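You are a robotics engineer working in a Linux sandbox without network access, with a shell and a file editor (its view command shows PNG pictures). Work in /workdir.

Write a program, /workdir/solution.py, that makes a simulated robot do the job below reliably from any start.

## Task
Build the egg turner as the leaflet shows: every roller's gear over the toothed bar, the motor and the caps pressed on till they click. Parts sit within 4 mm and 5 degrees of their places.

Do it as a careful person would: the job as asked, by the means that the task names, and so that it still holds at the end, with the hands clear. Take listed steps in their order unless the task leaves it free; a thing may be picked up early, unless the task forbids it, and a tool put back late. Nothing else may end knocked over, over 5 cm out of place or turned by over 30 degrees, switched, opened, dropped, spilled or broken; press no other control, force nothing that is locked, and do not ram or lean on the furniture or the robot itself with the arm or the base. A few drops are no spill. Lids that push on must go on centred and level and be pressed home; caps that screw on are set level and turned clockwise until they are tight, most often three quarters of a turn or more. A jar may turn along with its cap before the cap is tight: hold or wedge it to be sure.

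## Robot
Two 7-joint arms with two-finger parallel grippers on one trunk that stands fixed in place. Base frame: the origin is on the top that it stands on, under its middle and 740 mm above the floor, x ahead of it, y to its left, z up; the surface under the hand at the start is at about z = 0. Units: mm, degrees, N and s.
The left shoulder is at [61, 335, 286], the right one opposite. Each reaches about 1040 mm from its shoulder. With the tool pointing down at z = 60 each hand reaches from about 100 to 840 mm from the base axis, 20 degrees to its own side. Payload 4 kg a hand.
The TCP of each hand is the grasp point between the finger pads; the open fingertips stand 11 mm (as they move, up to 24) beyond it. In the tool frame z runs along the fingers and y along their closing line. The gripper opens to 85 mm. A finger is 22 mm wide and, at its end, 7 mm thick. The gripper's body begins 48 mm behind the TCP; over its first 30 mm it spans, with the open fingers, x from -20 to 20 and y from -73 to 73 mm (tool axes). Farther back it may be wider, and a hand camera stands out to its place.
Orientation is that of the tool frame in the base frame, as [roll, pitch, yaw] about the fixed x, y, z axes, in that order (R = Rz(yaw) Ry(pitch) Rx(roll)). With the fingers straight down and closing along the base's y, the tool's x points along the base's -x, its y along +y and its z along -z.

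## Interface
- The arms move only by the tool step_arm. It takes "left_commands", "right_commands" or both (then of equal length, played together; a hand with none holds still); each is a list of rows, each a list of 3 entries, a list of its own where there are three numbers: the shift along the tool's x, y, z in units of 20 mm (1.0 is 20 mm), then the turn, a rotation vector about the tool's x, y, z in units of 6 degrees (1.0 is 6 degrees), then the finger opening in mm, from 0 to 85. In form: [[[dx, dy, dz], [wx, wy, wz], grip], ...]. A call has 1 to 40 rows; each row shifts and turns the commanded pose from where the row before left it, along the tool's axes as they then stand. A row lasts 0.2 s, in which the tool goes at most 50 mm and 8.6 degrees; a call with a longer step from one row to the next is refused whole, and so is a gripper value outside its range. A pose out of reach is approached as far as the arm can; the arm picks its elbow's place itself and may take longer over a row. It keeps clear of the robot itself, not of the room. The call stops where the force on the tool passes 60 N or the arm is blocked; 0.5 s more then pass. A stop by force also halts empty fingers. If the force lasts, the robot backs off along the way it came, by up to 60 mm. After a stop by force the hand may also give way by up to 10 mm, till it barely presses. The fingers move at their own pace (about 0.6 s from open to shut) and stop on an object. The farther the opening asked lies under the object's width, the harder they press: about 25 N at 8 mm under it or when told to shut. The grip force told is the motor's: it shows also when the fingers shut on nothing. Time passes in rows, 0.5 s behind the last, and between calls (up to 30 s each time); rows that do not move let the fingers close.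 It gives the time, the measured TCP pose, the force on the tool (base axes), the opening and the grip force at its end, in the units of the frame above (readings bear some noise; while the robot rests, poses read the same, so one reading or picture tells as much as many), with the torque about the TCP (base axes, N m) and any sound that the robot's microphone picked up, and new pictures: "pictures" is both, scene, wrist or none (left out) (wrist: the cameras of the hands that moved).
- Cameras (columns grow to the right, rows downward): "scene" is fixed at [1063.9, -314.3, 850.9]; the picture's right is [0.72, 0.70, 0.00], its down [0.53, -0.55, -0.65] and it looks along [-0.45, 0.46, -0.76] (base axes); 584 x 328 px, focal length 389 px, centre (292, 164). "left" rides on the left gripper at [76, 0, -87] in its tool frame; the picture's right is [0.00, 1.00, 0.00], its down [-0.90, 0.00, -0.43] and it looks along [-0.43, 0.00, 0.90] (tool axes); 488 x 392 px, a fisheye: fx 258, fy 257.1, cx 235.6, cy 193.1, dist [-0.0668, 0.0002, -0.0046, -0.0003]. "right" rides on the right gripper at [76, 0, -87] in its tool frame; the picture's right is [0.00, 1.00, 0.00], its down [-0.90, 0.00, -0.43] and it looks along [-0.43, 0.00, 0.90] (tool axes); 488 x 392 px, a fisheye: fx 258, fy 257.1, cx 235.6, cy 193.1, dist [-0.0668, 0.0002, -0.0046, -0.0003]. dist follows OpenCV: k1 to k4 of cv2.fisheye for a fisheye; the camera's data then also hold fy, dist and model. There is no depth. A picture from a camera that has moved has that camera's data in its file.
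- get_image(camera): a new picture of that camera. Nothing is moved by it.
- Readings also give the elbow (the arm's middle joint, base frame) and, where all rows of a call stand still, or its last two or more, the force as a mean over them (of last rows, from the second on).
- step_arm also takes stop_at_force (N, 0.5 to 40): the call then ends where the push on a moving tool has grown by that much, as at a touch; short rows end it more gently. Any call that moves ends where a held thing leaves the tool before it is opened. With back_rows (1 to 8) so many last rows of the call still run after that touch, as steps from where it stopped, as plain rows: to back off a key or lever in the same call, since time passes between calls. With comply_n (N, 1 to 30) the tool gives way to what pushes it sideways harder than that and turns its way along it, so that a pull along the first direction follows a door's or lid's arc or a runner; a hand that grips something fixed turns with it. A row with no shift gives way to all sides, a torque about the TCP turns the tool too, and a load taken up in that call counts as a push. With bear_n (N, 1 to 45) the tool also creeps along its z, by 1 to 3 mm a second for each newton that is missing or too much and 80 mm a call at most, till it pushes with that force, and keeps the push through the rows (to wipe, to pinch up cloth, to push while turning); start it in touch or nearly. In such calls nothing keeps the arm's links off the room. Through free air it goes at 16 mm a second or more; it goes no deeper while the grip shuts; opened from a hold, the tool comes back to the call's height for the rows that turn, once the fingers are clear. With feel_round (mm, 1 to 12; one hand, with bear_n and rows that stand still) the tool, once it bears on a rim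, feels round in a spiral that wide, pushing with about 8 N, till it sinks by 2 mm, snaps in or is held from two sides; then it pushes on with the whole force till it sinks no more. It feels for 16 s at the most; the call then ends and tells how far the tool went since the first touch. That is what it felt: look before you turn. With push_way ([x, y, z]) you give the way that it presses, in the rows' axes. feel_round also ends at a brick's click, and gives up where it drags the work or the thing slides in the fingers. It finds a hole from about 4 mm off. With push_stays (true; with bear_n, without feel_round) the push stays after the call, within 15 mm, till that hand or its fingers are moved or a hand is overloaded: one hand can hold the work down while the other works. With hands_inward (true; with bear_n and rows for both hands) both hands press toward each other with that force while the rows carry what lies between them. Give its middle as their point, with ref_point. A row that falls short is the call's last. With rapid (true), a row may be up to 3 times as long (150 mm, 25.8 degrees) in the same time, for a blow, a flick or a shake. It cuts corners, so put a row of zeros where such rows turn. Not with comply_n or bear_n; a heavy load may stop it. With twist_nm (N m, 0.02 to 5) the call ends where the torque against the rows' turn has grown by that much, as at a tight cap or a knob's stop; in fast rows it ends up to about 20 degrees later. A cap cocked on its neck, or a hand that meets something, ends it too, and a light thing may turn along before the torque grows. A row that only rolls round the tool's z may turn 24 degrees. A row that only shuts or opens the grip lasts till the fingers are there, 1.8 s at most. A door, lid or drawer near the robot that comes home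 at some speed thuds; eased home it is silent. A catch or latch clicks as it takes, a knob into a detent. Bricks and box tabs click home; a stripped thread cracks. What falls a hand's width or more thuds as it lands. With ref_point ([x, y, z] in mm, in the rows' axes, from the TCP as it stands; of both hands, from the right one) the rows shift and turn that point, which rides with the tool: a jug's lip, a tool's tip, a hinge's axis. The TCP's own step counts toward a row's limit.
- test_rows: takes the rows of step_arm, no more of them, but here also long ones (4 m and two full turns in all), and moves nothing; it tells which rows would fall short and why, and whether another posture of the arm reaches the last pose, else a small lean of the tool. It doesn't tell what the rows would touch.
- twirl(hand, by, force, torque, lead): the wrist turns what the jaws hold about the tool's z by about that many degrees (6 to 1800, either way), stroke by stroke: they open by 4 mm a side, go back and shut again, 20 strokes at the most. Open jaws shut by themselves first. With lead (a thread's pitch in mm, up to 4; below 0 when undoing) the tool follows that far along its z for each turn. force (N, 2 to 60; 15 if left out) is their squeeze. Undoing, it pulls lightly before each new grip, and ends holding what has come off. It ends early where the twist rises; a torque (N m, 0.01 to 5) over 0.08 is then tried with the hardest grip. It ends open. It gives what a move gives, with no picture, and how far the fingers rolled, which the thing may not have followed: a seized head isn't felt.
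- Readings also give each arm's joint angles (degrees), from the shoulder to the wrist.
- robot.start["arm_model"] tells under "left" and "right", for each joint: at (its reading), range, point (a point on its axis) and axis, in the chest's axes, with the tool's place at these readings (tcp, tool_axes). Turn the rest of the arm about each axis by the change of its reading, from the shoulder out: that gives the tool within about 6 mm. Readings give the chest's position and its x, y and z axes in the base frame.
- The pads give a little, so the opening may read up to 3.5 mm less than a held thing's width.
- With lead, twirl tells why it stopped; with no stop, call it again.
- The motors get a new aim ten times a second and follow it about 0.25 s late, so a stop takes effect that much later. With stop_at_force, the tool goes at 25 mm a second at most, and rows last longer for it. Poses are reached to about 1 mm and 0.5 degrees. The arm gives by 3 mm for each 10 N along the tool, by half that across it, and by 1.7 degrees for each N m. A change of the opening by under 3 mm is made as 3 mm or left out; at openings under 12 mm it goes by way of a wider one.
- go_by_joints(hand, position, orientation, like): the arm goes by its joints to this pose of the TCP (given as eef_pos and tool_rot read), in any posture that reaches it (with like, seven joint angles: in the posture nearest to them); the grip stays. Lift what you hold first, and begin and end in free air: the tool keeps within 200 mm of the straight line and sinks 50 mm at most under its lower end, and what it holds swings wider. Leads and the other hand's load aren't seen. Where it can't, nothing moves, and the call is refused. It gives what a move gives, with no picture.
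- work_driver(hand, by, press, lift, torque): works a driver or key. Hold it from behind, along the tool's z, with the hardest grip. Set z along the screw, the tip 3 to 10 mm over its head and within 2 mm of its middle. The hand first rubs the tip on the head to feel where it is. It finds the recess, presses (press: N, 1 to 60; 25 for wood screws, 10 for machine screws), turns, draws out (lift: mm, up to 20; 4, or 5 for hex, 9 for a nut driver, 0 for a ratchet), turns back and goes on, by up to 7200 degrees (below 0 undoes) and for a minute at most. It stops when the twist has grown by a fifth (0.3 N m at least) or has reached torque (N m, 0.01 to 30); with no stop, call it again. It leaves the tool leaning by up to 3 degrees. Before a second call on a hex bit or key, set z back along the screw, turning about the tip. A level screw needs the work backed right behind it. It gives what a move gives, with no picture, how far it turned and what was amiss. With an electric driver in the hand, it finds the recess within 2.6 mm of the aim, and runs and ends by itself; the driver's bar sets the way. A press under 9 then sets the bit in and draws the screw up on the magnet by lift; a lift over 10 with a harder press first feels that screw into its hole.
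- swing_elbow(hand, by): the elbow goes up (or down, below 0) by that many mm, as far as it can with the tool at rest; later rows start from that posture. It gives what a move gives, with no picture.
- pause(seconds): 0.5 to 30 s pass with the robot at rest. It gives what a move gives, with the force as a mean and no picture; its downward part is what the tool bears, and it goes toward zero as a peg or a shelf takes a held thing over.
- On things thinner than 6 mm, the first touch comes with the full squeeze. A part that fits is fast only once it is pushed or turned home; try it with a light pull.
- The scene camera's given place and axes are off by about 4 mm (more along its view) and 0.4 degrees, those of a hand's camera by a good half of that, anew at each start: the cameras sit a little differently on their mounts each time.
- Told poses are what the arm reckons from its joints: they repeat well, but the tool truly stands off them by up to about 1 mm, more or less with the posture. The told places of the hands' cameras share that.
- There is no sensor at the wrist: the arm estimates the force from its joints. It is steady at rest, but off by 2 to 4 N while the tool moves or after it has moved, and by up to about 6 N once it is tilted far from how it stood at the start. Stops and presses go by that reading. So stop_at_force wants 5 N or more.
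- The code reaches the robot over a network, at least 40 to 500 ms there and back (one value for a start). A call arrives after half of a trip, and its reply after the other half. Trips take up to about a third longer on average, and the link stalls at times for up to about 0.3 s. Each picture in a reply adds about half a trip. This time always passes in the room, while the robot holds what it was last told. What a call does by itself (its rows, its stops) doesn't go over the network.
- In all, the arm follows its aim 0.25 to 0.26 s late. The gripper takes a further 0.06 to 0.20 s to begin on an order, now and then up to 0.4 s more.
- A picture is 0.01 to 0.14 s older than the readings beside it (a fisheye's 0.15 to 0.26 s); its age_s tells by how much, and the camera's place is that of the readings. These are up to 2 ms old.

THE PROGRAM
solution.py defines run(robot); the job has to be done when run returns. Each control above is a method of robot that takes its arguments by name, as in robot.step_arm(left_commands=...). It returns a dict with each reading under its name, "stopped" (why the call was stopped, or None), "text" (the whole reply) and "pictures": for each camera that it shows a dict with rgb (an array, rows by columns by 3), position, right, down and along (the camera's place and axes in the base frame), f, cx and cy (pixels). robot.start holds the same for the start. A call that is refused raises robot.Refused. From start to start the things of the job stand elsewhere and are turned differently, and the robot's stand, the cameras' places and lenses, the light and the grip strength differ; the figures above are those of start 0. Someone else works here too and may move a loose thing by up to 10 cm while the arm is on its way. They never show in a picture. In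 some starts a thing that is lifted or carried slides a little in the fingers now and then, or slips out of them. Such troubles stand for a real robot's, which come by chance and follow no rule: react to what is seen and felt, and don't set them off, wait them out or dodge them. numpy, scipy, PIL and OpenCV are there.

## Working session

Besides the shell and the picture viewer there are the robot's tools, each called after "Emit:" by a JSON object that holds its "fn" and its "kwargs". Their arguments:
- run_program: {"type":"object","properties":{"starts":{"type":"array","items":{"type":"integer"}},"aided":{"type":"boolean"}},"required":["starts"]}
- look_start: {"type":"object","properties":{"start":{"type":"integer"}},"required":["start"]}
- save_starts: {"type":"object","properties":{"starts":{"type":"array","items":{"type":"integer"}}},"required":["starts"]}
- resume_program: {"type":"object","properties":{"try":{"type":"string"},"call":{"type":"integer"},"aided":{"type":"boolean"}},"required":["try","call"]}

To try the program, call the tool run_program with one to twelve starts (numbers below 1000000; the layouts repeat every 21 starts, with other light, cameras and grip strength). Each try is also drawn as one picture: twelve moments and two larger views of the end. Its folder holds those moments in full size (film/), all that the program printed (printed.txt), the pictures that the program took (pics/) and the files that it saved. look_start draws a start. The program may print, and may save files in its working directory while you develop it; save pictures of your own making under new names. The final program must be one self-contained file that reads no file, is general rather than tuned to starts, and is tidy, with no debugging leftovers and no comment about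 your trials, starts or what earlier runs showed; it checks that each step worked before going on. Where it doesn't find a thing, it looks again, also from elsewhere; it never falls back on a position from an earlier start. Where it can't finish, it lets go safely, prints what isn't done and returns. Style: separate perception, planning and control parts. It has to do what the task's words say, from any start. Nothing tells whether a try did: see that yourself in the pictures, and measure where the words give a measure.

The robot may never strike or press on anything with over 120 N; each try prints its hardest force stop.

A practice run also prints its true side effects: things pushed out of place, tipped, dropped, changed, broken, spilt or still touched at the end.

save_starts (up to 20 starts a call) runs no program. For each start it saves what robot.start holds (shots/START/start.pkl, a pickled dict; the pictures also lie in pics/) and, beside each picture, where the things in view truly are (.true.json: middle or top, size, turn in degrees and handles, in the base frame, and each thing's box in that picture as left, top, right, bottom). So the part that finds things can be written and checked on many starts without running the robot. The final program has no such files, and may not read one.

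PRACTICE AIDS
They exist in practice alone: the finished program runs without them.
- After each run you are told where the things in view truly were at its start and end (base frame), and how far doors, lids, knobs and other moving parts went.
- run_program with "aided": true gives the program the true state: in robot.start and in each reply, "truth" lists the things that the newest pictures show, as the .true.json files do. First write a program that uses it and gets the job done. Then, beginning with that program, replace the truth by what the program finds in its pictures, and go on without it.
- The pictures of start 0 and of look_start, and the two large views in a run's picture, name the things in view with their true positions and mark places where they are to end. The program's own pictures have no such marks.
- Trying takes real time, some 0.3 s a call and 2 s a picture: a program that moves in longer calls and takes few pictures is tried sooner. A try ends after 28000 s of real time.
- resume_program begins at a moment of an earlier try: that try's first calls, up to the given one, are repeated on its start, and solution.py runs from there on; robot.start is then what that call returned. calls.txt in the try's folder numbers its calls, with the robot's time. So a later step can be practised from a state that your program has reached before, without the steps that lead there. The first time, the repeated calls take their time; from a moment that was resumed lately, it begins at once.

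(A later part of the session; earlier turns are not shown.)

```bash
cd /workdir; cat src/28_world.py
```

```text
# ======================================================================================
# Perception: what is where
# ======================================================================================

SEAT_TOLERANCE = 3.0


@dataclasses.dataclass(eq=False)
class Thing:
    kind: Kind
    pose: np.ndarray            # in the base frame; once fitted, in the frame's own coordinates
    seat: np.ndarray = None     # the place in the frame that it fills
    disturbed: bool = False     # whether the robot has had it in hand, so that it comes next


class World:
    """The board, the frame, the loose parts and the parts that sit in the frame."""

    def __init__(self):
        self.board = self.frame = None
        self.loose, self.fitted = [], []

    @property
    def level(self):
        """The height of the board's top."""
        return BOARD_THICKNESS if self.frame is None else self.frame[2, 3] - 1.0

    def area(self, place=None, radius=np.inf):
        """The x and y spans in which parts may lie, or their share near a place."""
        spans = np.array(WORK_AREA, float)
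        if self.board is not None:
            spans[0] = self.board[0, 3] + np.array(BOARD_SURROUNDS)
        if place is not None:
            spans = np.clip(np.add.outer(place[:2], (-radius, radius)), spans[:, :1], spans[:, 1:])
        return spans

    def spare(self, kind):
        return [thing for thing in self.loose if thing.kind is kind]

    def in_frame(self, kind):
        return [thing for thing in self.fitted if thing.kind is kind]

    def fit(self, thing, seat):
        self.loose.remove(thing)
        self.fitted.append(thing)
        thing.pose = thing.seat = seat

    def unfit(self, thing, pose):
        self.fitted.remove(thing)
        self.loose.append(thing)
        thing.pose, thing.seat = pose, None

    def scene(self, without=None, kind=None):
        """The shapes and poses of what stands on the board, or of one kind of it."""
        things = [(t, t.pose) for t in self.loose] + [(t, self.frame @ t.pose) for t in self.fitted]
        scene = [(t.kind.shape, pose) for t, pose in things if t is not without and kind in (None, t.kind)]
        if kind is None and self.frame is not None and without is not FRAME:
            scene.append((FRAME.shape, self.frame))
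        if kind is None and self.board is not None:
            scene.append((RESTS, self.board))
        return scene

    def obstacles(self, without=None):
        table = (TABLE_SHAPE, shift(z=self.level - BOARD_THICKNESS))
        return self.scene(without) + [(BOARD.shape, self.board), table]

    def ground(self, places, without=None):
        """The height of whatever lies at these (x, y) places."""
        obstacles, down = self.obstacles(without), np.array([[0.0, 0.0, -1.0]])
        return np.array([200 - min(shape.cast(pose, np.r_[place[:2], 200], down)[0] for shape, pose in obstacles)
                         for place in places])


def brightness(views, pose, points):
    """The mean brightness that the views show at some points of a thing; nan if none shows them."""
    points, seen = apply(pose, points), []
    for view in views:
        seen += list(view.sample(view.rgb, view.project(points[view.shows(points)])).mean(-1))
    return np.mean(seen) if seen else np.nan


def gear_first(views, pose):
    """Of a roller's two ways round, the one whose gear looks the darker."""
    other = pose @ flat(-10.5, 0, 0, 180)
    gear = [(x, y, 11.5) for x in (65, 67, 69) for y in (-4, 0, 4)]
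    return other if brightness(views, other, gear) < brightness(views, pose, gear) else pose


def closed_end_first(views, pose):
    """Of a lying cap's two ways round, the one that has the groove under its head."""
    def groove(candidate):
        angles = np.radians(np.arange(-40, 41, 10))
        rings = [[(-8.2 * np.cos(a), 8.2 * np.sin(a), z) for a in angles] for z in (1.3, 3.3, 5.0)]
        before, middle, head = (np.log(brightness(views, candidate, ring) + 10) for ring in rings)
        return before + head - 2 * middle

    other = pose @ turn("x", 180)
    return other if groove(other) > groove(pose) else pose


def hole_up(views, pose):
    """Whether a standing cap shows its hole."""
    rings = [[(*(radius * heading(a)), 7.5) for a in range(0, 360, 30)] for radius in (1.5, 5.5)]
    return brightness(views, pose, rings[0]) < 0.6 * brightness(views, pose, rings[1])


def resting(world, kind, pose, eye, without):
    """The pose moved along the line of sight to where it would lie on what is below it."""
    length = kind.shape.high[0] if kind not in (CAP, MOTOR) else 0.0
    along = np.linspace(-length, length, 27 if length else 1)
    lowest = -apply(pose_of(pose[:3, :3], (0, 0, 0)), kind.shape.corners)[:, 2].min()
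    sight, pitch = (pose[:3, 3] - eye) / (pose[2, 3] - eye[2]), 0.0
    for _ in range(2):
        ground = world.ground(apply(pose, np.outer(along, (1, 0, 0))), without)
        pitches = np.linspace(-20, 20, 81) if length else np.zeros(1)
        heights = (ground + np.outer(np.tan(np.radians(pitches)), along)).max(1) + 1e-3 * np.abs(pitches)
        pitch = pitches[heights.argmin()]
        pose = shift(*(sight * (heights.min() + lowest - pose[2, 3]))) @ pose
    return pose @ turn("y", pitch)


def best_of(fits):
    return max(fits, key=lambda fit: fit.score)


def fit_cap(views, world, place, without=None):
    """Fit a cap near a place: standing, upside down or lying, on each level that it may rest on there."""
    scene, eye, fits = world.scene(without), views[-1].eye, []
    sight = (place - eye) / (place[2] - eye[2])
    ring = [place[:2] + radius * heading(angle) for radius in (3, 8) for angle in range(0, 360, 60)]
    grounds = np.sort(world.ground(ring, without))
    for ground in grounds[np.diff(grounds, prepend=-np.inf) > 3]:
        upright, flat_out = (place + sight * (ground + rise - place[2]) for rise in (CAP.height, 8.3))
        standing = fit_outline(views, CAP, flat(*upright), (5, 5, 1, 0.01, 0.01, 0.01), scene, (5, 3, 2, 1.5))
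        fits.append(dataclasses.replace(standing, support=standing.support + 0.05))
        fits += [fit_outline(views, CAP, flat(*flat_out, yaw) @ turn("y", 90), (1, 5, 5, 15, 0.01, 0.01),
                             scene, (5, 3, 2, 1.5)) for yaw in range(0, 180, 30)]
    fit = max(fits, key=lambda fit: fit.support * min(1.0, fit.seen / 20))
    if tilt_of(fit.pose) > 45:
        return dataclasses.replace(fit, pose=closed_end_first(views, fit.pose))
    return dataclasses.replace(fit, pose=fit.pose @ turn("y", 180 * hole_up(views, fit.pose)))


def fit_loose(views, world, kind, guesses, without=None, tilting=3.0):
    """The best fit of a loose part, begun from each guess."""
    if kind is CAP:
        return best_of([fit_cap(views, world, guess[:3, 3], without) for guess in guesses])
    slack = (6, 6, 2, 8, 8, 8) if kind is MOTOR else (10, 10, 4, 0.1, tilting, 5)
    reaches = (5, 4, 3, 2, 1.5) if kind is MOTOR else (8, 5, 3, 2, 1.5)
    scene = world.scene(without)
    fit = best_of([fit_outline(views, kind, guess, slack, scene, reaches) for guess in guesses])
    if tilt_of(fit.pose) < 6:
        level = flat(*fit.pose[:3, 3], yaw_of(fit.pose))
        level = fit_outline(views, kind, level, (3, 3, 3, 0.01, 0.01, 3), scene, (3, 2, 1.5))
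        fit = level if level.support > fit.support - 0.06 else fit
    return dataclasses.replace(fit, pose=gear_first(views, fit.pose)) if kind is ROLLER else fit


def convincing(fit):
    return fit.support > 0.55 and fit.seen >= 20


def search(views, world, kind, count, area, without=None):
    """Fits of up to count parts of a kind that aren't yet known, the best first."""
    scene, fits, found = world.scene(without), [], []
    if kind is CAP:
        groups = [[flat(*place)] for place, _ in cap_guesses(views, world.level, count + 3, area, scene)]
    elif kind is MOTOR:
        groups = [[pose @ turn("z", yaw) for yaw in (0, 45, 90, 135)]
                  for pose, in motor_guesses(views, world.level, 3, area, scene)]
    else:
        groups = oblong_guesses(views, kind, world.level, count + 1, area, world.scene(without, kind))
    for guesses in groups:
        eye = min((view.eye for view in views), key=lambda e: np.linalg.norm(e - guesses[0][:3, 3]))
        near = [view for view in views if np.linalg.norm((view.eye - guesses[0][:3, 3])[:2]) < 0.9 * view.eye[2]]
        fit = fit_loose(near or views, world, kind, guesses, without, tilting=0.3)
        if fit.support < 0.75 and kind is not CAP:
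            lowered = [resting(world, kind, guess, eye, without) for guess in guesses]
            fit = best_of([fit, fit_loose(near or views, world, kind, lowered, without)])
        fits.append(fit)
    for fit in sorted(filter(convincing, fits), key=lambda fit: -fit.score):
        others = [pose for _, pose in world.scene(without, kind)] + [other.pose for other in found]
        if all(np.linalg.norm(fit.pose[:3, 3] - pose[:3, 3]) > 12 for pose in others):
            found.append(fit)
    return found[:count]


def refind(views, world, thing):
    """A loose part's fit where it was last seen, or near there; None if the views don't show it."""
    fit = fit_loose(views, world, thing.kind, [thing.pose], thing)
    if fit.support > 0.7 and fit.ends >= 0.4 and convincing(fit):
        return fit
    area = world.area(thing.pose[:3, 3], 130 + thing.kind.shape.high[0])
    fit = best_of([fit] + search(views, world, thing.kind, 1, area, thing))
    return fit if convincing(fit) else None


def confirm(views, last, world, thing):
    """A part's pose from all the views, if the last of them still shows it there; else None."""
    slack = (2, 2, 1, 0.01, 0.01, 0.01 if thing.kind is CAP else 1)
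    scene = world.scene(thing)
    if fit_outline([last], thing.kind, thing.pose, slack, scene, (4, 2, 1.5)).score < 0.55:
        return None
    return fit_outline(views + [last], thing.kind, thing.pose, slack, scene, (3, 2, 1.5)).pose


def fallen(world, thing):
    """Where a part that has left the hand may have come to lie."""
    pose = flat(*thing.pose[:3, 3], yaw_of(thing.pose))
    return resting(world, thing.kind, pose, pose[:3, 3] + (0, 0, 100), thing)


def fit_seated(views, world, thing):
    """The fit of a part that should sit in the frame: it leaves little play but along its length."""
    slack = (1, 1, 0.5, 0.01, 0.01, 0.01) if thing.kind is CAP else (2, 1, 0.3, 0.01, 0.05, 0.5)
    return fit_outline(views, thing.kind, world.frame @ thing.pose, slack, world.scene(thing), (3, 2, 1.5))


def fit_slider(views, world, thing):
    """The fit of a part that can only have slid along its length."""
    guesses = [world.frame @ thing.pose @ shift(x=x) for x in (0, -5, 5)]
    return best_of([fit_outline(views, thing.kind, guess, (4, 0.5, 0.3, 0.01, 0.01, 0.2), world.scene(thing),
                                (4, 2, 1.5)) for guess in guesses])


def sits(world, thing, fit):
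    """Whether a fit shows a part in its seat."""
    return convincing(fit) and offset(thing.kind, fit.pose, world.frame @ thing.seat) < SEAT_TOLERANCE


def slid_along(world, thing, fit):
    """A fitted part's pose in the frame, with the shift along the frame that a fit shows."""
    return shift(x=(inverse(world.frame) @ fit.pose)[0, 3] - thing.seat[0, 3]) @ thing.seat


def end_shifts(kind, pose, seat):
    ends = [(x, 0, 0) for x in (kind.shape.low[0], kind.shape.high[0])]
    return apply(pose, ends) - apply(seat, ends)


def offset(kind, pose, seat):
    """How far the worse end of a part is from where it belongs."""
    return float(np.linalg.norm(end_shifts(kind, pose, seat), axis=1).max())


def overhang(kind, pose, seat):
    """How far the higher end of a part is over its seat."""
    return float(end_shifts(kind, pose, seat)[:, 2].max())


def find_base(views, world, kind):
    """The pose of the frame or of the board, or None."""
    last = world.frame if kind is FRAME else world.board
    guesses = [] if last is None else [last]
    guesses += oblong_guesses(views, kind, world.level, 1, WORK_AREA, ())[0]
    slack = (15, 15, 3 if kind is FRAME else 0.01, 0.01, 0.01, 5)
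    fits = []
    for guess in guesses:
        fitted = [(thing.kind.shape, guess @ thing.pose) for thing in world.fitted]
        fits.append(fit_outline(views, kind, guess, slack, fitted if kind is FRAME else world.scene(),
                                (12, 8, 5, 3, 2, 1.5)))
    return best_of(fits).pose if convincing(best_of(fits)) else None


def track_frame(views, world, held=()):
    """The frame's pose if it still stands about where it stood, else None."""
    fit = fit_outline(views, FRAME, world.frame, (3, 3, 0.3, 0.01, 0.01, 1.5), world.scene(FRAME) + list(held),
                      (4, 2, 1.5))
    return fit.pose if convincing(fit) else None


def fit_held(view, kind, expected, scene):
    """How a part sits between the pads, and whether it has slid there: they leave it free in their plane."""
    sideways, upright = (int(np.argmax(np.abs(expected[row, :3]))) for row in (1, 2))
    slack = np.array([0.8, 0.8, 0.8, 0.2, 0.2, 0.2])
    slack[upright], slack[sideways], slack[3 + sideways] = 0.4, 0.3, 0.3
    if kind is CAP:
        kind = dataclasses.replace(kind, layers=((kind.shape, "any"),), contrast=15)
    fit = fit_outline([view], kind, view.hand @ expected, slack, scene, (4.5, 3, 2, 1.5))
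    slid = False
    if fit.support < 0.8 or fit.ends < 0.5:
        slack[:3], slack[sideways], slack[3 + sideways] = 3.0, 0.3, 1.0 if kind is CAP else 3.0
        pitches = (0,) if fit.support > 0.5 else (0, -8, 8, -20, 20)
        slides = [shift(z=20) @ turn("y", pitch) @ shift(x, 0, z - 20) @ expected
                  for pitch in pitches for x, z in ((0, 0), (0, 5), (-7, 0), (7, 0))]
        wide = best_of([fit_outline([view], kind, view.hand @ pose, slack, scene) for pose in slides])
        if wide.score > fit.score + 0.1:
            fit, slid = wide, True
    return dataclasses.replace(fit, pose=inverse(view.hand) @ fit.pose), slid
```

```bash
cd /workdir; cat src/30_plan.py src/40_control.py
```

```text
# ======================================================================================
# Planning
# ======================================================================================

SHOULDERS = {"left": np.array([61.0, 335.0, 286.0]), "right": np.array([61.0, -335.0, 286.0])}
WRIST_TO_TCP, REACH, WRIST_TURN = 309.5, 714.0, 140.0
CLEAR_HEIGHT = 140.0            # of the TCP, at which a held part passes over everything
CAMERA_PLACE = np.array([76.0, 0.0, -87.0])

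STEEPEST_LEAN = 51.0

# The leaflet's steps in their order: each part with its seats in the frame.
SEATS = {
    BAR: [flat(MOTOR_X - BAR_PIN_X, BAR_Y, FLOOR)],
    ROLLER: [flat(x, 0, 22.55, 90) for x in NOTCHES[::-1]],
    KEEPER: [flat(0, y, WALL_TOP + 4) for y in (82, -82)],
    CAP: [flat(x, y, WALL_TOP + 8 + 7.5) for x, y in PINS[::-1]],
    MOTOR: [flat(MOTOR_X, 0, FLOOR)],
    DRIVE_ARM: [flat(MOTOR_X, BAR_Y / 2, FLOOR + MOTOR_TOP + 4.6, 90)],
    DIVIDER: [flat(0, y, 50.4) for y in SLOTS[::-1]],
}


def open_seats(world, kind):
    """The seats that may be filled next. The drive arm's follows the pin of the bar."""
    seats = [seat for seat in SEATS[kind] if all(apart(seat, thing.seat) > 10 for thing in world.in_frame(kind))]
    if kind is DRIVE_ARM and seats:
        aside = apply(world.in_frame(BAR)[0].pose, (BAR_PIN_X, 0, 0))[0] - MOTOR_X
        return [shift(x=aside / 2) @ seats[0] @ turn("z", -np.degrees(aside / BAR_Y))]
    return seats if kind is CAP else seats[:1]


@dataclasses.dataclass
class Grasp:
    hold: np.ndarray            # the hand's pose in the part's coordinates
    width: float                # of the part between the pads
    opening: float              # of the fingers as they come down over it
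    cost: float = 0.0
    final: bool = True          # whether the part can be put into its seat from this grasp


@dataclasses.dataclass
class Move:
    """Take a thing with one hand and bring it to a seat, or else to a free place on the board."""
    side: str
    thing: Thing
    grasp: Grasp
    goal: np.ndarray            # in the frame's coordinates for a seat, else in the base frame
    seat: np.ndarray = None


def nearer_side(pose):
    return min(SHOULDERS, key=lambda side: np.linalg.norm(pose[:3, 3] - SHOULDERS[side]))


def bearing(side, pose):
    x, y = (pose[:3, 3] - SHOULDERS[side])[:2]
    return float(np.degrees(np.arctan2(y, x)))


def wrist_of(pose):
    return apply(pose, (0, 0, -WRIST_TO_TCP))


def raised(pose, height=CLEAR_HEIGHT):
    return shift(z=max(0.0, height - pose[2, 3])) @ pose


def stretch(side, pose):
    return float(np.linalg.norm(wrist_of(raised(pose)) - SHOULDERS[side]))


def reaches(side, pose, margin=0.0):
    """Whether an arm gets to a pose, with its wrist clear of the leaflet behind the board."""
    x, _, z = wrist_of(pose)
    return (stretch(side, pose) <= REACH + margin and x + margin > 330 + max(0.0, 330 - z)
            and abs(wrap(yaw_of(pose) - bearing(side, pose))) <= WRIST_TURN + margin
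            and 180 - tilt_of(pose) <= STEEPEST_LEAN + margin)


def pulled_in(side, pose):
    """The pose moved toward the shoulder till the arm reaches it."""
    while stretch(side, pose) > REACH:
        way = (SHOULDERS[side] - wrist_of(pose))[:2]
        pose = shift(*(5 * way / np.linalg.norm(way))) @ pose
    return pose


def camera_pose(place, yaw, lean=0.0):
    """The hand's pose that puts its camera at a place."""
    pose = hand_pose((0, 0, 0), yaw, lean)
    return shift(*(np.asarray(place, float) - apply(pose, CAMERA_PLACE))) @ pose


def look_pose(side, target, yaw, height, slant=15.0, aside=0.0):
    """A pose from which the camera, that high over the target and that far to its left, looks back at it."""
    def candidate(turned, lean):
        place = target[:2] + height * np.tan(np.radians(slant)) * heading(turned) + aside * heading(turned + 90)
        return camera_pose(np.r_[place, target[2] + height], turned, lean)

    outward = bearing(side, shift(*target))
    pose = candidate(outward + np.clip(wrap(yaw - outward), -WRIST_TURN + 15, WRIST_TURN - 15), 0)
    if stretch(side, pose) < REACH + 30:
        return pulled_in(side, pose)
    for lean in (0, 10, 20):
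        pose = candidate(outward, lean)
        if reaches(side, pose):
            break
    return pulled_in(side, pose)


def route(side, start, goal):
    """Poses from start to goal that turn the wrist the way it can go, and keep it within reach."""
    yaws = [bearing(side, p) + wrap(yaw_of(p) - bearing(side, p)) for p in (start, goal)]
    tilts = [six_of(inverse(hand_pose(p[:3, 3], yaw)) @ p) for p, yaw in zip((start, goal), yaws)]
    turning = abs(yaws[1] - yaws[0]) + np.linalg.norm(tilts[1] - tilts[0])
    count = int(np.ceil(max(turning / 7.5, np.linalg.norm(goal[:3, 3] - start[:3, 3]) / 36, 1)))
    poses = []
    for share in np.arange(1, count + 1) / count:
        def mix(a, b):
            return a + (b - a) * share
        pose = hand_pose((0, 0, mix(start[2, 3], goal[2, 3])), mix(*yaws)) @ nudge(mix(*tilts))
        poses.append(shift(*(mix(wrist_of(start), wrist_of(goal)) - wrist_of(pose))[:2]) @ pose)
    return poses


def hold_at(point, flip, lean, depth, width, roll=0.0):
    """The hand's pose that has a point depth behind the fingertips, in the middle between the pads."""
    return (turn("z", flip) @ shift(*point) @ turn("x", 180 + roll) @ turn("y", lean)
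            @ shift(z=depth - fingertip(width)))


def lying(thing):
    return 45 < tilt_of(thing.pose) < 135


def grasps(thing):
    """The ways to take a thing. The camera's side of the hand is toward the near end of a strip."""
    kind, found = thing.kind, []

    def add(width, opening, flips, places, leans, depth, final=True, rolls=(0,), base=np.eye(4), cost=0.0):
        for flip, (rank, (x, z)), lean, roll in itertools.product(flips, enumerate(places), leans, rolls):
            hold = base @ hold_at((x, 0, z), flip, lean, depth - 11 * np.sin(np.radians(abs(lean))), width, roll)
            total = cost + rank + (abs(lean) + abs(roll)) / 8
            found.extend([Grasp(hold, width, opening, total, final), Grasp(hold, width, width + 5, total + 4, final)])

    both, leans = (0, 180), (0, 10, -10, 20, -20)
    if kind is BAR:
        add(11, 26, [180], [(-126.5, 20)], leans, 8)
        add(11, 26, [0], [(126.5, 20)], leans, 8, final=False)
    elif kind is ROLLER:
        add(22, 32, both, [(-7, 0), (20, 0), (-25, 0)], (0,), 5.5, rolls=(0, 10, -10))
        add(22, 32, both, [(-7, 0), (20, 0), (-25, 0)], leans[1:], 6.5, rolls=(0, 10, -10))
    elif kind is KEEPER:
        add(16, 28, both, [(36, 0)], leans[:3], 3)
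        add(16, 24, both, [(0, 0), (50, 0)], leans, 3, final=False)
    elif kind is DRIVE_ARM:
        add(18, 28, both, [(-22, 0)], leans[:3], 3)
        add(18, 26, both, [(0, 0), (22, 0)], leans, 3, final=False)
    elif kind is DIVIDER:
        add(4, 20, both, [(30, 8), (55, 8)], leans, 7)
    elif kind is MOTOR:
        level = inverse(thing.pose) @ flat(*apply(thing.pose, (0, 0, 22)), yaw_of(thing.pose)) @ shift(z=-22)
        add(50, 62, both, [(0, 22), (0, 26)], leans, 7)
        for base in (np.eye(4), level):
            add(50, 62, both, [(0, 22), (0, 26)], leans + (30, -30), 7, final=False, base=base)
            add(40, 52, (90, 270), [(0, 22), (0, 26)], leans + (30, -30), 7, final=False, base=base)
    elif lying(thing):
        add(16.5, 28, both, [(0, 0), (3, 0), (-3, 0), (5.5, 0), (-5.5, 0)], leans + (25, -25, 45, -45), 6.6,
            final=False, rolls=(0, 15, -15), base=turn("y", -90))
        add(15, 25, (90, 270), [(0, 0), (4, 0), (-4, 0), (0, 4), (0, 8.3)], leans + (30, 45), 6.6, final=False,
            base=turn("y", -90), cost=3)
    else:
        upright = tilt_of(thing.pose) < 90
        add(17, 28, range(0, 360, 15), [(0, 0), (4, 0), (-4, 0), (0, 3)], (0, 10, 20) + (() if upright else (-25,)),
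            5, final=upright, base=np.eye(4) if upright else turn("y", 180))
    return sorted(found, key=lambda grasp: grasp.cost)


def clearance(points, obstacles):
    """How far the nearest of the points stays from the obstacles, up to 20 mm."""
    least = 20.0
    for shape, pose in obstacles:
        local = apply(inverse(pose), points)
        local = local[((local > shape.low - least) & (local < shape.high + least)).all(1)]
        if len(local):
            least = min(least, shape.distance(local).min())
    return least


def hand_room(hand, grasp, obstacles):
    """The room that the fingers have round a part, both open and shut on it."""
    points = np.vstack([gripper_shape(int(opening)).skin for opening in (grasp.width, grasp.opening)])
    points = apply(hand, points)
    return clearance(points[points[:, 2] < 90], obstacles)


def seat_variants(kind, seat):
    turns = range(0, 360, 15) if kind is CAP else (0, 180) if kind.reversible else (0,)
    return [seat @ turn("z", angle) for angle in turns]


def carried(kind, hold):
    """The hold as it counts for setting down: a roller may turn about its own axle."""
    if kind is not ROLLER:
        return hold
    return turn("x", -np.degrees(np.arctan2(hold[2, 1] * np.sign(hold[1, 1]), abs(hold[1, 1])))) @ hold


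def seat_under(world, thing, seats):
    """The seat that a loose part already lies in, if there is one."""
    for seat in seats:
        variants = seat_variants(thing.kind, seat)
        if min(offset(thing.kind, thing.pose, world.frame @ variant) for variant in variants) < SEAT_TOLERANCE - 0.7:
            return seat
    return None


def gripped(kind, grasp, before):
    """A part's pose in the hand once the pads have squared it, from its pose there before they shut."""
    planned = inverse(grasp.hold)
    slid = shift(before[0, 3] - planned[0, 3], 0, before[2, 3] - planned[2, 3]) @ planned
    return inverse(carried(kind, inverse(slid)))


def seat_cost(world, side, kind, variant, hold):
    """What speaks against filling a seat this way round; None where the hand can't."""
    in_frame = variant @ carried(kind, hold)
    hand = world.frame @ in_frame
    if not reaches(side, hand) or (kind is DRIVE_ARM and in_frame[1, 3] < BAR_Y / 2):
        return None
    if kind is CAP:
        return abs(wrap(yaw_of(in_frame) + 90)) / 30
    return abs(wrap(yaw_of(hand) - bearing(side, hand))) / 100


def plan_seating(world, thing, seats, sides, least_room=0.0):
    """The best move that takes a thing straight to one of the seats, with its cost; or None."""
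    obstacles, options = world.obstacles(thing), []
    for grasp, (side, side_cost) in itertools.product(grasps(thing), sides.items()):
        hand = thing.pose @ grasp.hold
        if grasp.final and reaches(side, hand):
            cost = grasp.cost + side_cost + abs(wrap(yaw_of(hand) - bearing(side, hand))) / 100
            options.append((cost, side, grasp))
    best = None
    for cost, side, grasp in sorted(options, key=lambda option: option[0]):
        if best and cost >= best[0]:
            break
        ends = [(extra + 2 * rank, seat, variant) for rank, seat in enumerate(seats)
                for variant in seat_variants(thing.kind, seat)
                for extra in [seat_cost(world, side, thing.kind, variant, grasp.hold)] if extra is not None]
        room = hand_room(thing.pose @ grasp.hold, grasp, obstacles) if ends else -np.inf
        if room > least_room:
            extra, seat, variant = min(ends, key=lambda end: end[0])
            cost += extra + max(0.0, 2 - room) * 2
            if not best or cost < best[0]:
                best = cost, Move(side, thing, grasp, variant, seat)
    return best


def free_places(world, without):
    """Places on the board with room around them, the roomiest and most central first."""
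    scene, places = world.scene(without), []
    for x, y in itertools.product(range(-120, 121, 30), range(-400, 401, 20)):
        place = apply(world.board, (x, y, 0))
        ring = np.array([np.r_[place[:2] + r * heading(a), world.level + 5]
                         for r in (0, 20, 40) for a in range(0, 360, 45)])
        room = clearance(ring, scene)
        if room > 2:
            places.append((np.hypot(x + 20, (y + 30) / 3) / 20 - room, place))
    return [place for _, place in sorted(places, key=lambda item: item[0])]


def set_down_pose(world, thing, grasp, attitude, place):
    """The part's pose when it, or else a fingertip, has just come down to the board."""
    corners = np.vstack([thing.kind.shape.corners, apply(grasp.hold, gripper_shape(int(grasp.width)).corners)])
    heights = apply(attitude, corners)[:, 2]
    own = heights[:len(thing.kind.shape.corners)].min()
    lowest = min(own, heights.min() - 0.5)
    return shift(place[0], place[1], world.level - lowest) @ attitude if own - lowest < 3.5 else None


def has_room(side, thing, grasp, goal, obstacles):
    """Whether a hand can set a thing down at a goal without touching anything else."""
    hand = goal @ carried(thing.kind, grasp.hold)
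    return (reaches(side, hand) and hand_room(shift(z=3) @ hand, grasp, obstacles) > 2
            and clearance(apply(shift(z=5) @ goal, thing.kind.shape.skin), obstacles) > 4)


def plan_setting_down(world, thing, sides, attitudes, least_room, useful=lambda pose: True):
    """A move that sets a thing down on a free place in one of the attitudes, if useful likes it there."""
    obstacles, verdicts, takes = world.obstacles(thing), {}, []
    for grasp, (side, side_cost) in itertools.product(grasps(thing), sides.items()):
        hand = thing.pose @ grasp.hold
        if (reaches(side, hand) and 180 - tilt_of(attitudes[0] @ grasp.hold) <= STEEPEST_LEAN
                and set_down_pose(world, thing, grasp, attitudes[0], (0, 0)) is not None):
            takes.append((grasp.cost + side_cost, side, grasp))
    takes.sort(key=lambda take: take[0])
    roomy = (take for take in takes if hand_room(thing.pose @ take[2].hold, take[2], obstacles) > least_room)
    takes = list(itertools.islice(roomy, 12))
    places = free_places(world, thing)[:40] if takes else []
    for (_, side, grasp), (i, place), (j, attitude) in itertools.product(takes, enumerate(places), enumerate(attitudes)):
        goal = set_down_pose(world, thing, grasp, attitude, place)
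        if has_room(side, thing, grasp, goal, obstacles):
            if (i, j) not in verdicts:
                verdicts[i, j] = useful(goal)
            if verdicts[i, j]:
                return Move(side, thing, grasp, goal)
    return None


def plan_tipping(world, thing, sides, least_room):
    """A move that tips a cap by most of a quarter turn toward standing; its weight does the rest."""
    attitude = turn("y", 17 if lying(thing) else 107)
    yaws = sorted(range(-180, 180, 30), key=lambda yaw: abs(wrap(yaw - yaw_of(thing.pose @ turn("y", -90)))))
    return plan_setting_down(world, thing, sides, [turn("z", yaw) @ attitude for yaw in yaws], least_room)


def plan_putting_aside(world, move, hold):
    """Where to set down a part that is held badly; at the worst, where it was taken."""
    thing, obstacles = move.thing, world.obstacles()
    grasp = dataclasses.replace(move.grasp, hold=inverse(hold))
    for place, yaw in itertools.product(free_places(world, None)[:40], range(0, 360, 30)):
        goal = set_down_pose(world, thing, grasp, turn("z", yaw_of(thing.pose) + yaw), place)
        if goal is not None and has_room(move.side, thing, grasp, goal, obstacles):
            return goal
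    return thing.pose


def plan_move(world, thing, seats, sides):
    """The next move for a thing: to a seat, or else one that brings it nearer to that; or None."""
    def direct(least_room):
        if thing.kind is CAP and tilt_of(thing.pose) > 45:
            return plan_tipping(world, thing, sides, least_room)
        seating = plan_seating(world, thing, seats, sides, least_room)
        return seating and seating[1]

    def useful(goal):
        was, thing.pose = thing.pose, goal
        onward = direct(0.3)
        thing.pose = was
        return onward is not None

    lie = turn("y", 90 * round(tilt_of(thing.pose) / 90)) if thing.kind is CAP else np.eye(4)
    start = yaw_of(thing.pose @ inverse(lie))
    attitudes = [turn("z", yaw) @ lie for yaw in sorted(range(-180, 180, 30), key=lambda y: abs(wrap(y - start)))]
    for least_room in (0.3, -2.5):
        move = direct(least_room) or plan_setting_down(world, thing, sides, attitudes, least_room, useful)
        if move:
            return move
    return None


# ======================================================================================
# Control
# ======================================================================================

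STIFFNESS = 2.1                 # of an arm that presses down, in N per mm


class Trouble(Exception):
    """A step didn't go as planned; the job backs off, looks and tries again."""


class Arm:
    """One arm with its gripper and its camera.

    Rows build on the pose last commanded, which the robot doesn't tell. aim is the arm's own
    account of it; each arrival, which scatters a little, corrects that account by a share.
    """

    def __init__(self, robot, side):
        self.robot, self.side = robot, side
        self.grip, self.clicks = 85.0, 0
        self._read(robot.start)
        self._forget_aim()
        picture = robot.start["pictures"][side]
        axes = Rotation.from_matrix(np.transpose([picture[k] for k in ("right", "down", "along")])).as_matrix()
        self.mount = inverse(self.pose) @ pose_of(axes, picture["position"])

    def _read(self, reply):
        self.reply = reply
        rotation = Rotation.from_euler("xyz", reply[self.side + "_tool_rot"], degrees=True)
        self.pose = pose_of(rotation.as_matrix(), reply[self.side + "_eef_pos"])
        self.opening = reply[self.side + "_grip_width"]
        self.force = np.asarray(reply[self.side + "_force"], float)
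        self.joints = np.asarray(reply[self.side + "_joint angles"], float)
        sounds = [line for line in reply["text"].lower().splitlines() if line.startswith("heard")]
        self.clicks += any(word in line for line in sounds for word in ("click", "snap"))

    def _forget_aim(self):
        self.aim, self.arrivals = self.pose, 0

    def _rows(self, way, pace):
        rows, last = [], self.aim
        for pose in way:
            step = six_of(inverse(last) @ pose)
            count = max(1, int(np.ceil(max(np.linalg.norm(step[:3]) / pace, np.linalg.norm(step[3:]) / 8.4))))
            for k in range(count):
                along = nudge(step * k / count)[:3, :3].T @ step[:3]
                rows.append([(along / count / 20).tolist(), (step[3:] / count / 6).tolist(), self.grip])
            last = pose
        return rows

    def move(self, *way, grip=None, still=0, pace=48.0, **options):
        """Go through the poses in straight lines. Tells why the robot stopped, if it did."""
        self.grip = self.grip if grip is None else float(np.clip(grip, 0, 85))
        rows = self._rows(way, pace) + [[[0, 0, 0], [0, 0, 0], self.grip]] * still
        self.aim = way[-1] if way else self.aim
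        while rows:
            batch, rows = rows[:40], rows[40:]
            wanted = {k: v for k, v in options.items() if k != "pictures" or not rows}
            try:
                self._read(self.robot.step_arm(**{self.side + "_commands": batch}, **wanted))
            except self.robot.Refused as refusal:
                self._forget_aim()
                raise Trouble(f"the {self.side} arm refused a move: {refusal}") from refusal
            if self.reply["stopped"]:
                self._forget_aim()
                return self.reply["stopped"]
        return None

    def miss(self, goal):
        """How far the tool is from a goal; a degree counts as two millimetres."""
        return float(np.linalg.norm(six_of(inverse(goal) @ self.pose) * (1, 1, 1, 2, 2, 2)))

    def go(self, *way, **options):
        """A move through free air, which has to arrive."""
        stopped = self.move(*way, **options)
        if way and not stopped and self.miss(way[-1]) > 4:
            self._forget_aim()
            stopped = self.move(way[-1], **options)
        if stopped or (way and self.miss(way[-1]) > 6):
            self._forget_aim()
            raise Trouble(f"the {self.side} arm didn't arrive: {stopped or 'it fell short'}")
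        if way:
            self.arrivals += 1
            self.aim = self.aim @ nudge(max(0.25, 1 / self.arrivals) * six_of(inverse(self.aim) @ self.pose))

    def travel(self, goal, **options):
        """Up, across at a clear height and down again."""
        start, end = raised(self.pose), raised(goal)
        way = [start, start] if start[2, 3] > self.pose[2, 3] + 1 else []
        way += route(self.side, start, end)
        self.go(*way, *([end, goal] if end[2, 3] > goal[2, 3] + 1 else []), **options)

    def view(self):
        return View(self.reply["pictures"][self.side], self.pose, self.mount, self.opening)

    def look(self, goal=None, direct=False, **options):
        """Come to rest, at a goal if there is one, and take a picture."""
        if goal is None or direct:
            self.go(*([] if goal is None else [goal]), still=3, pictures="wrist", **options)
        else:
            self.travel(goal, still=3, pictures="wrist", **options)
        return self.view()

    def unwind(self):
        """Go aside by the joints, into the plain posture with the elbow up; failing that, by rows."""
        goal = self.park_pose
        sign, outward = (-1 if self.side == "left" else 1), bearing(self.side, goal)
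        like = [sign * outward, 25, 0, 90, 0, 65, sign * wrap(yaw_of(goal) - outward)]
        orientation = Rotation.from_matrix(goal[:3, :3]).as_euler("xyz", degrees=True)
        self.go(raised(self.pose, 230))
        try:
            self._read(self.robot.go_by_joints(hand=self.side, position=goal[:3, 3].tolist(),
                                               orientation=orientation.tolist(), like=like))
            self._forget_aim()
        except self.robot.Refused:
            self.travel(goal)

    @property
    def park_pose(self):
        return hand_pose((480, 480 if self.side == "left" else -480, 280), 0)

    def feel(self, goal, force=6.0, pace=4.0, **options):
        """Move slowly toward a goal till something is touched. Tells how far over the goal it ended."""
        self.move(goal, stop_at_force=force, pace=pace, still=1, **options)
        return self.pose[2, 3] - goal[2, 3]

    def press(self, forces, **options):
        """Bear down with one force after the other till a click is heard; then ease off."""
        clicks = self.clicks
        for force in forces:
            stopped = self.move(still=8, bear_n=force, push_way=(-self.pose[2, :3]).tolist(), **options)
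            if stopped or self.clicks > clicks:
                break
        self._forget_aim()
        self.move(shift(z=max(0.0, self.force[2] - 3) / STIFFNESS) @ self.pose, pace=5)
        self._forget_aim()
```

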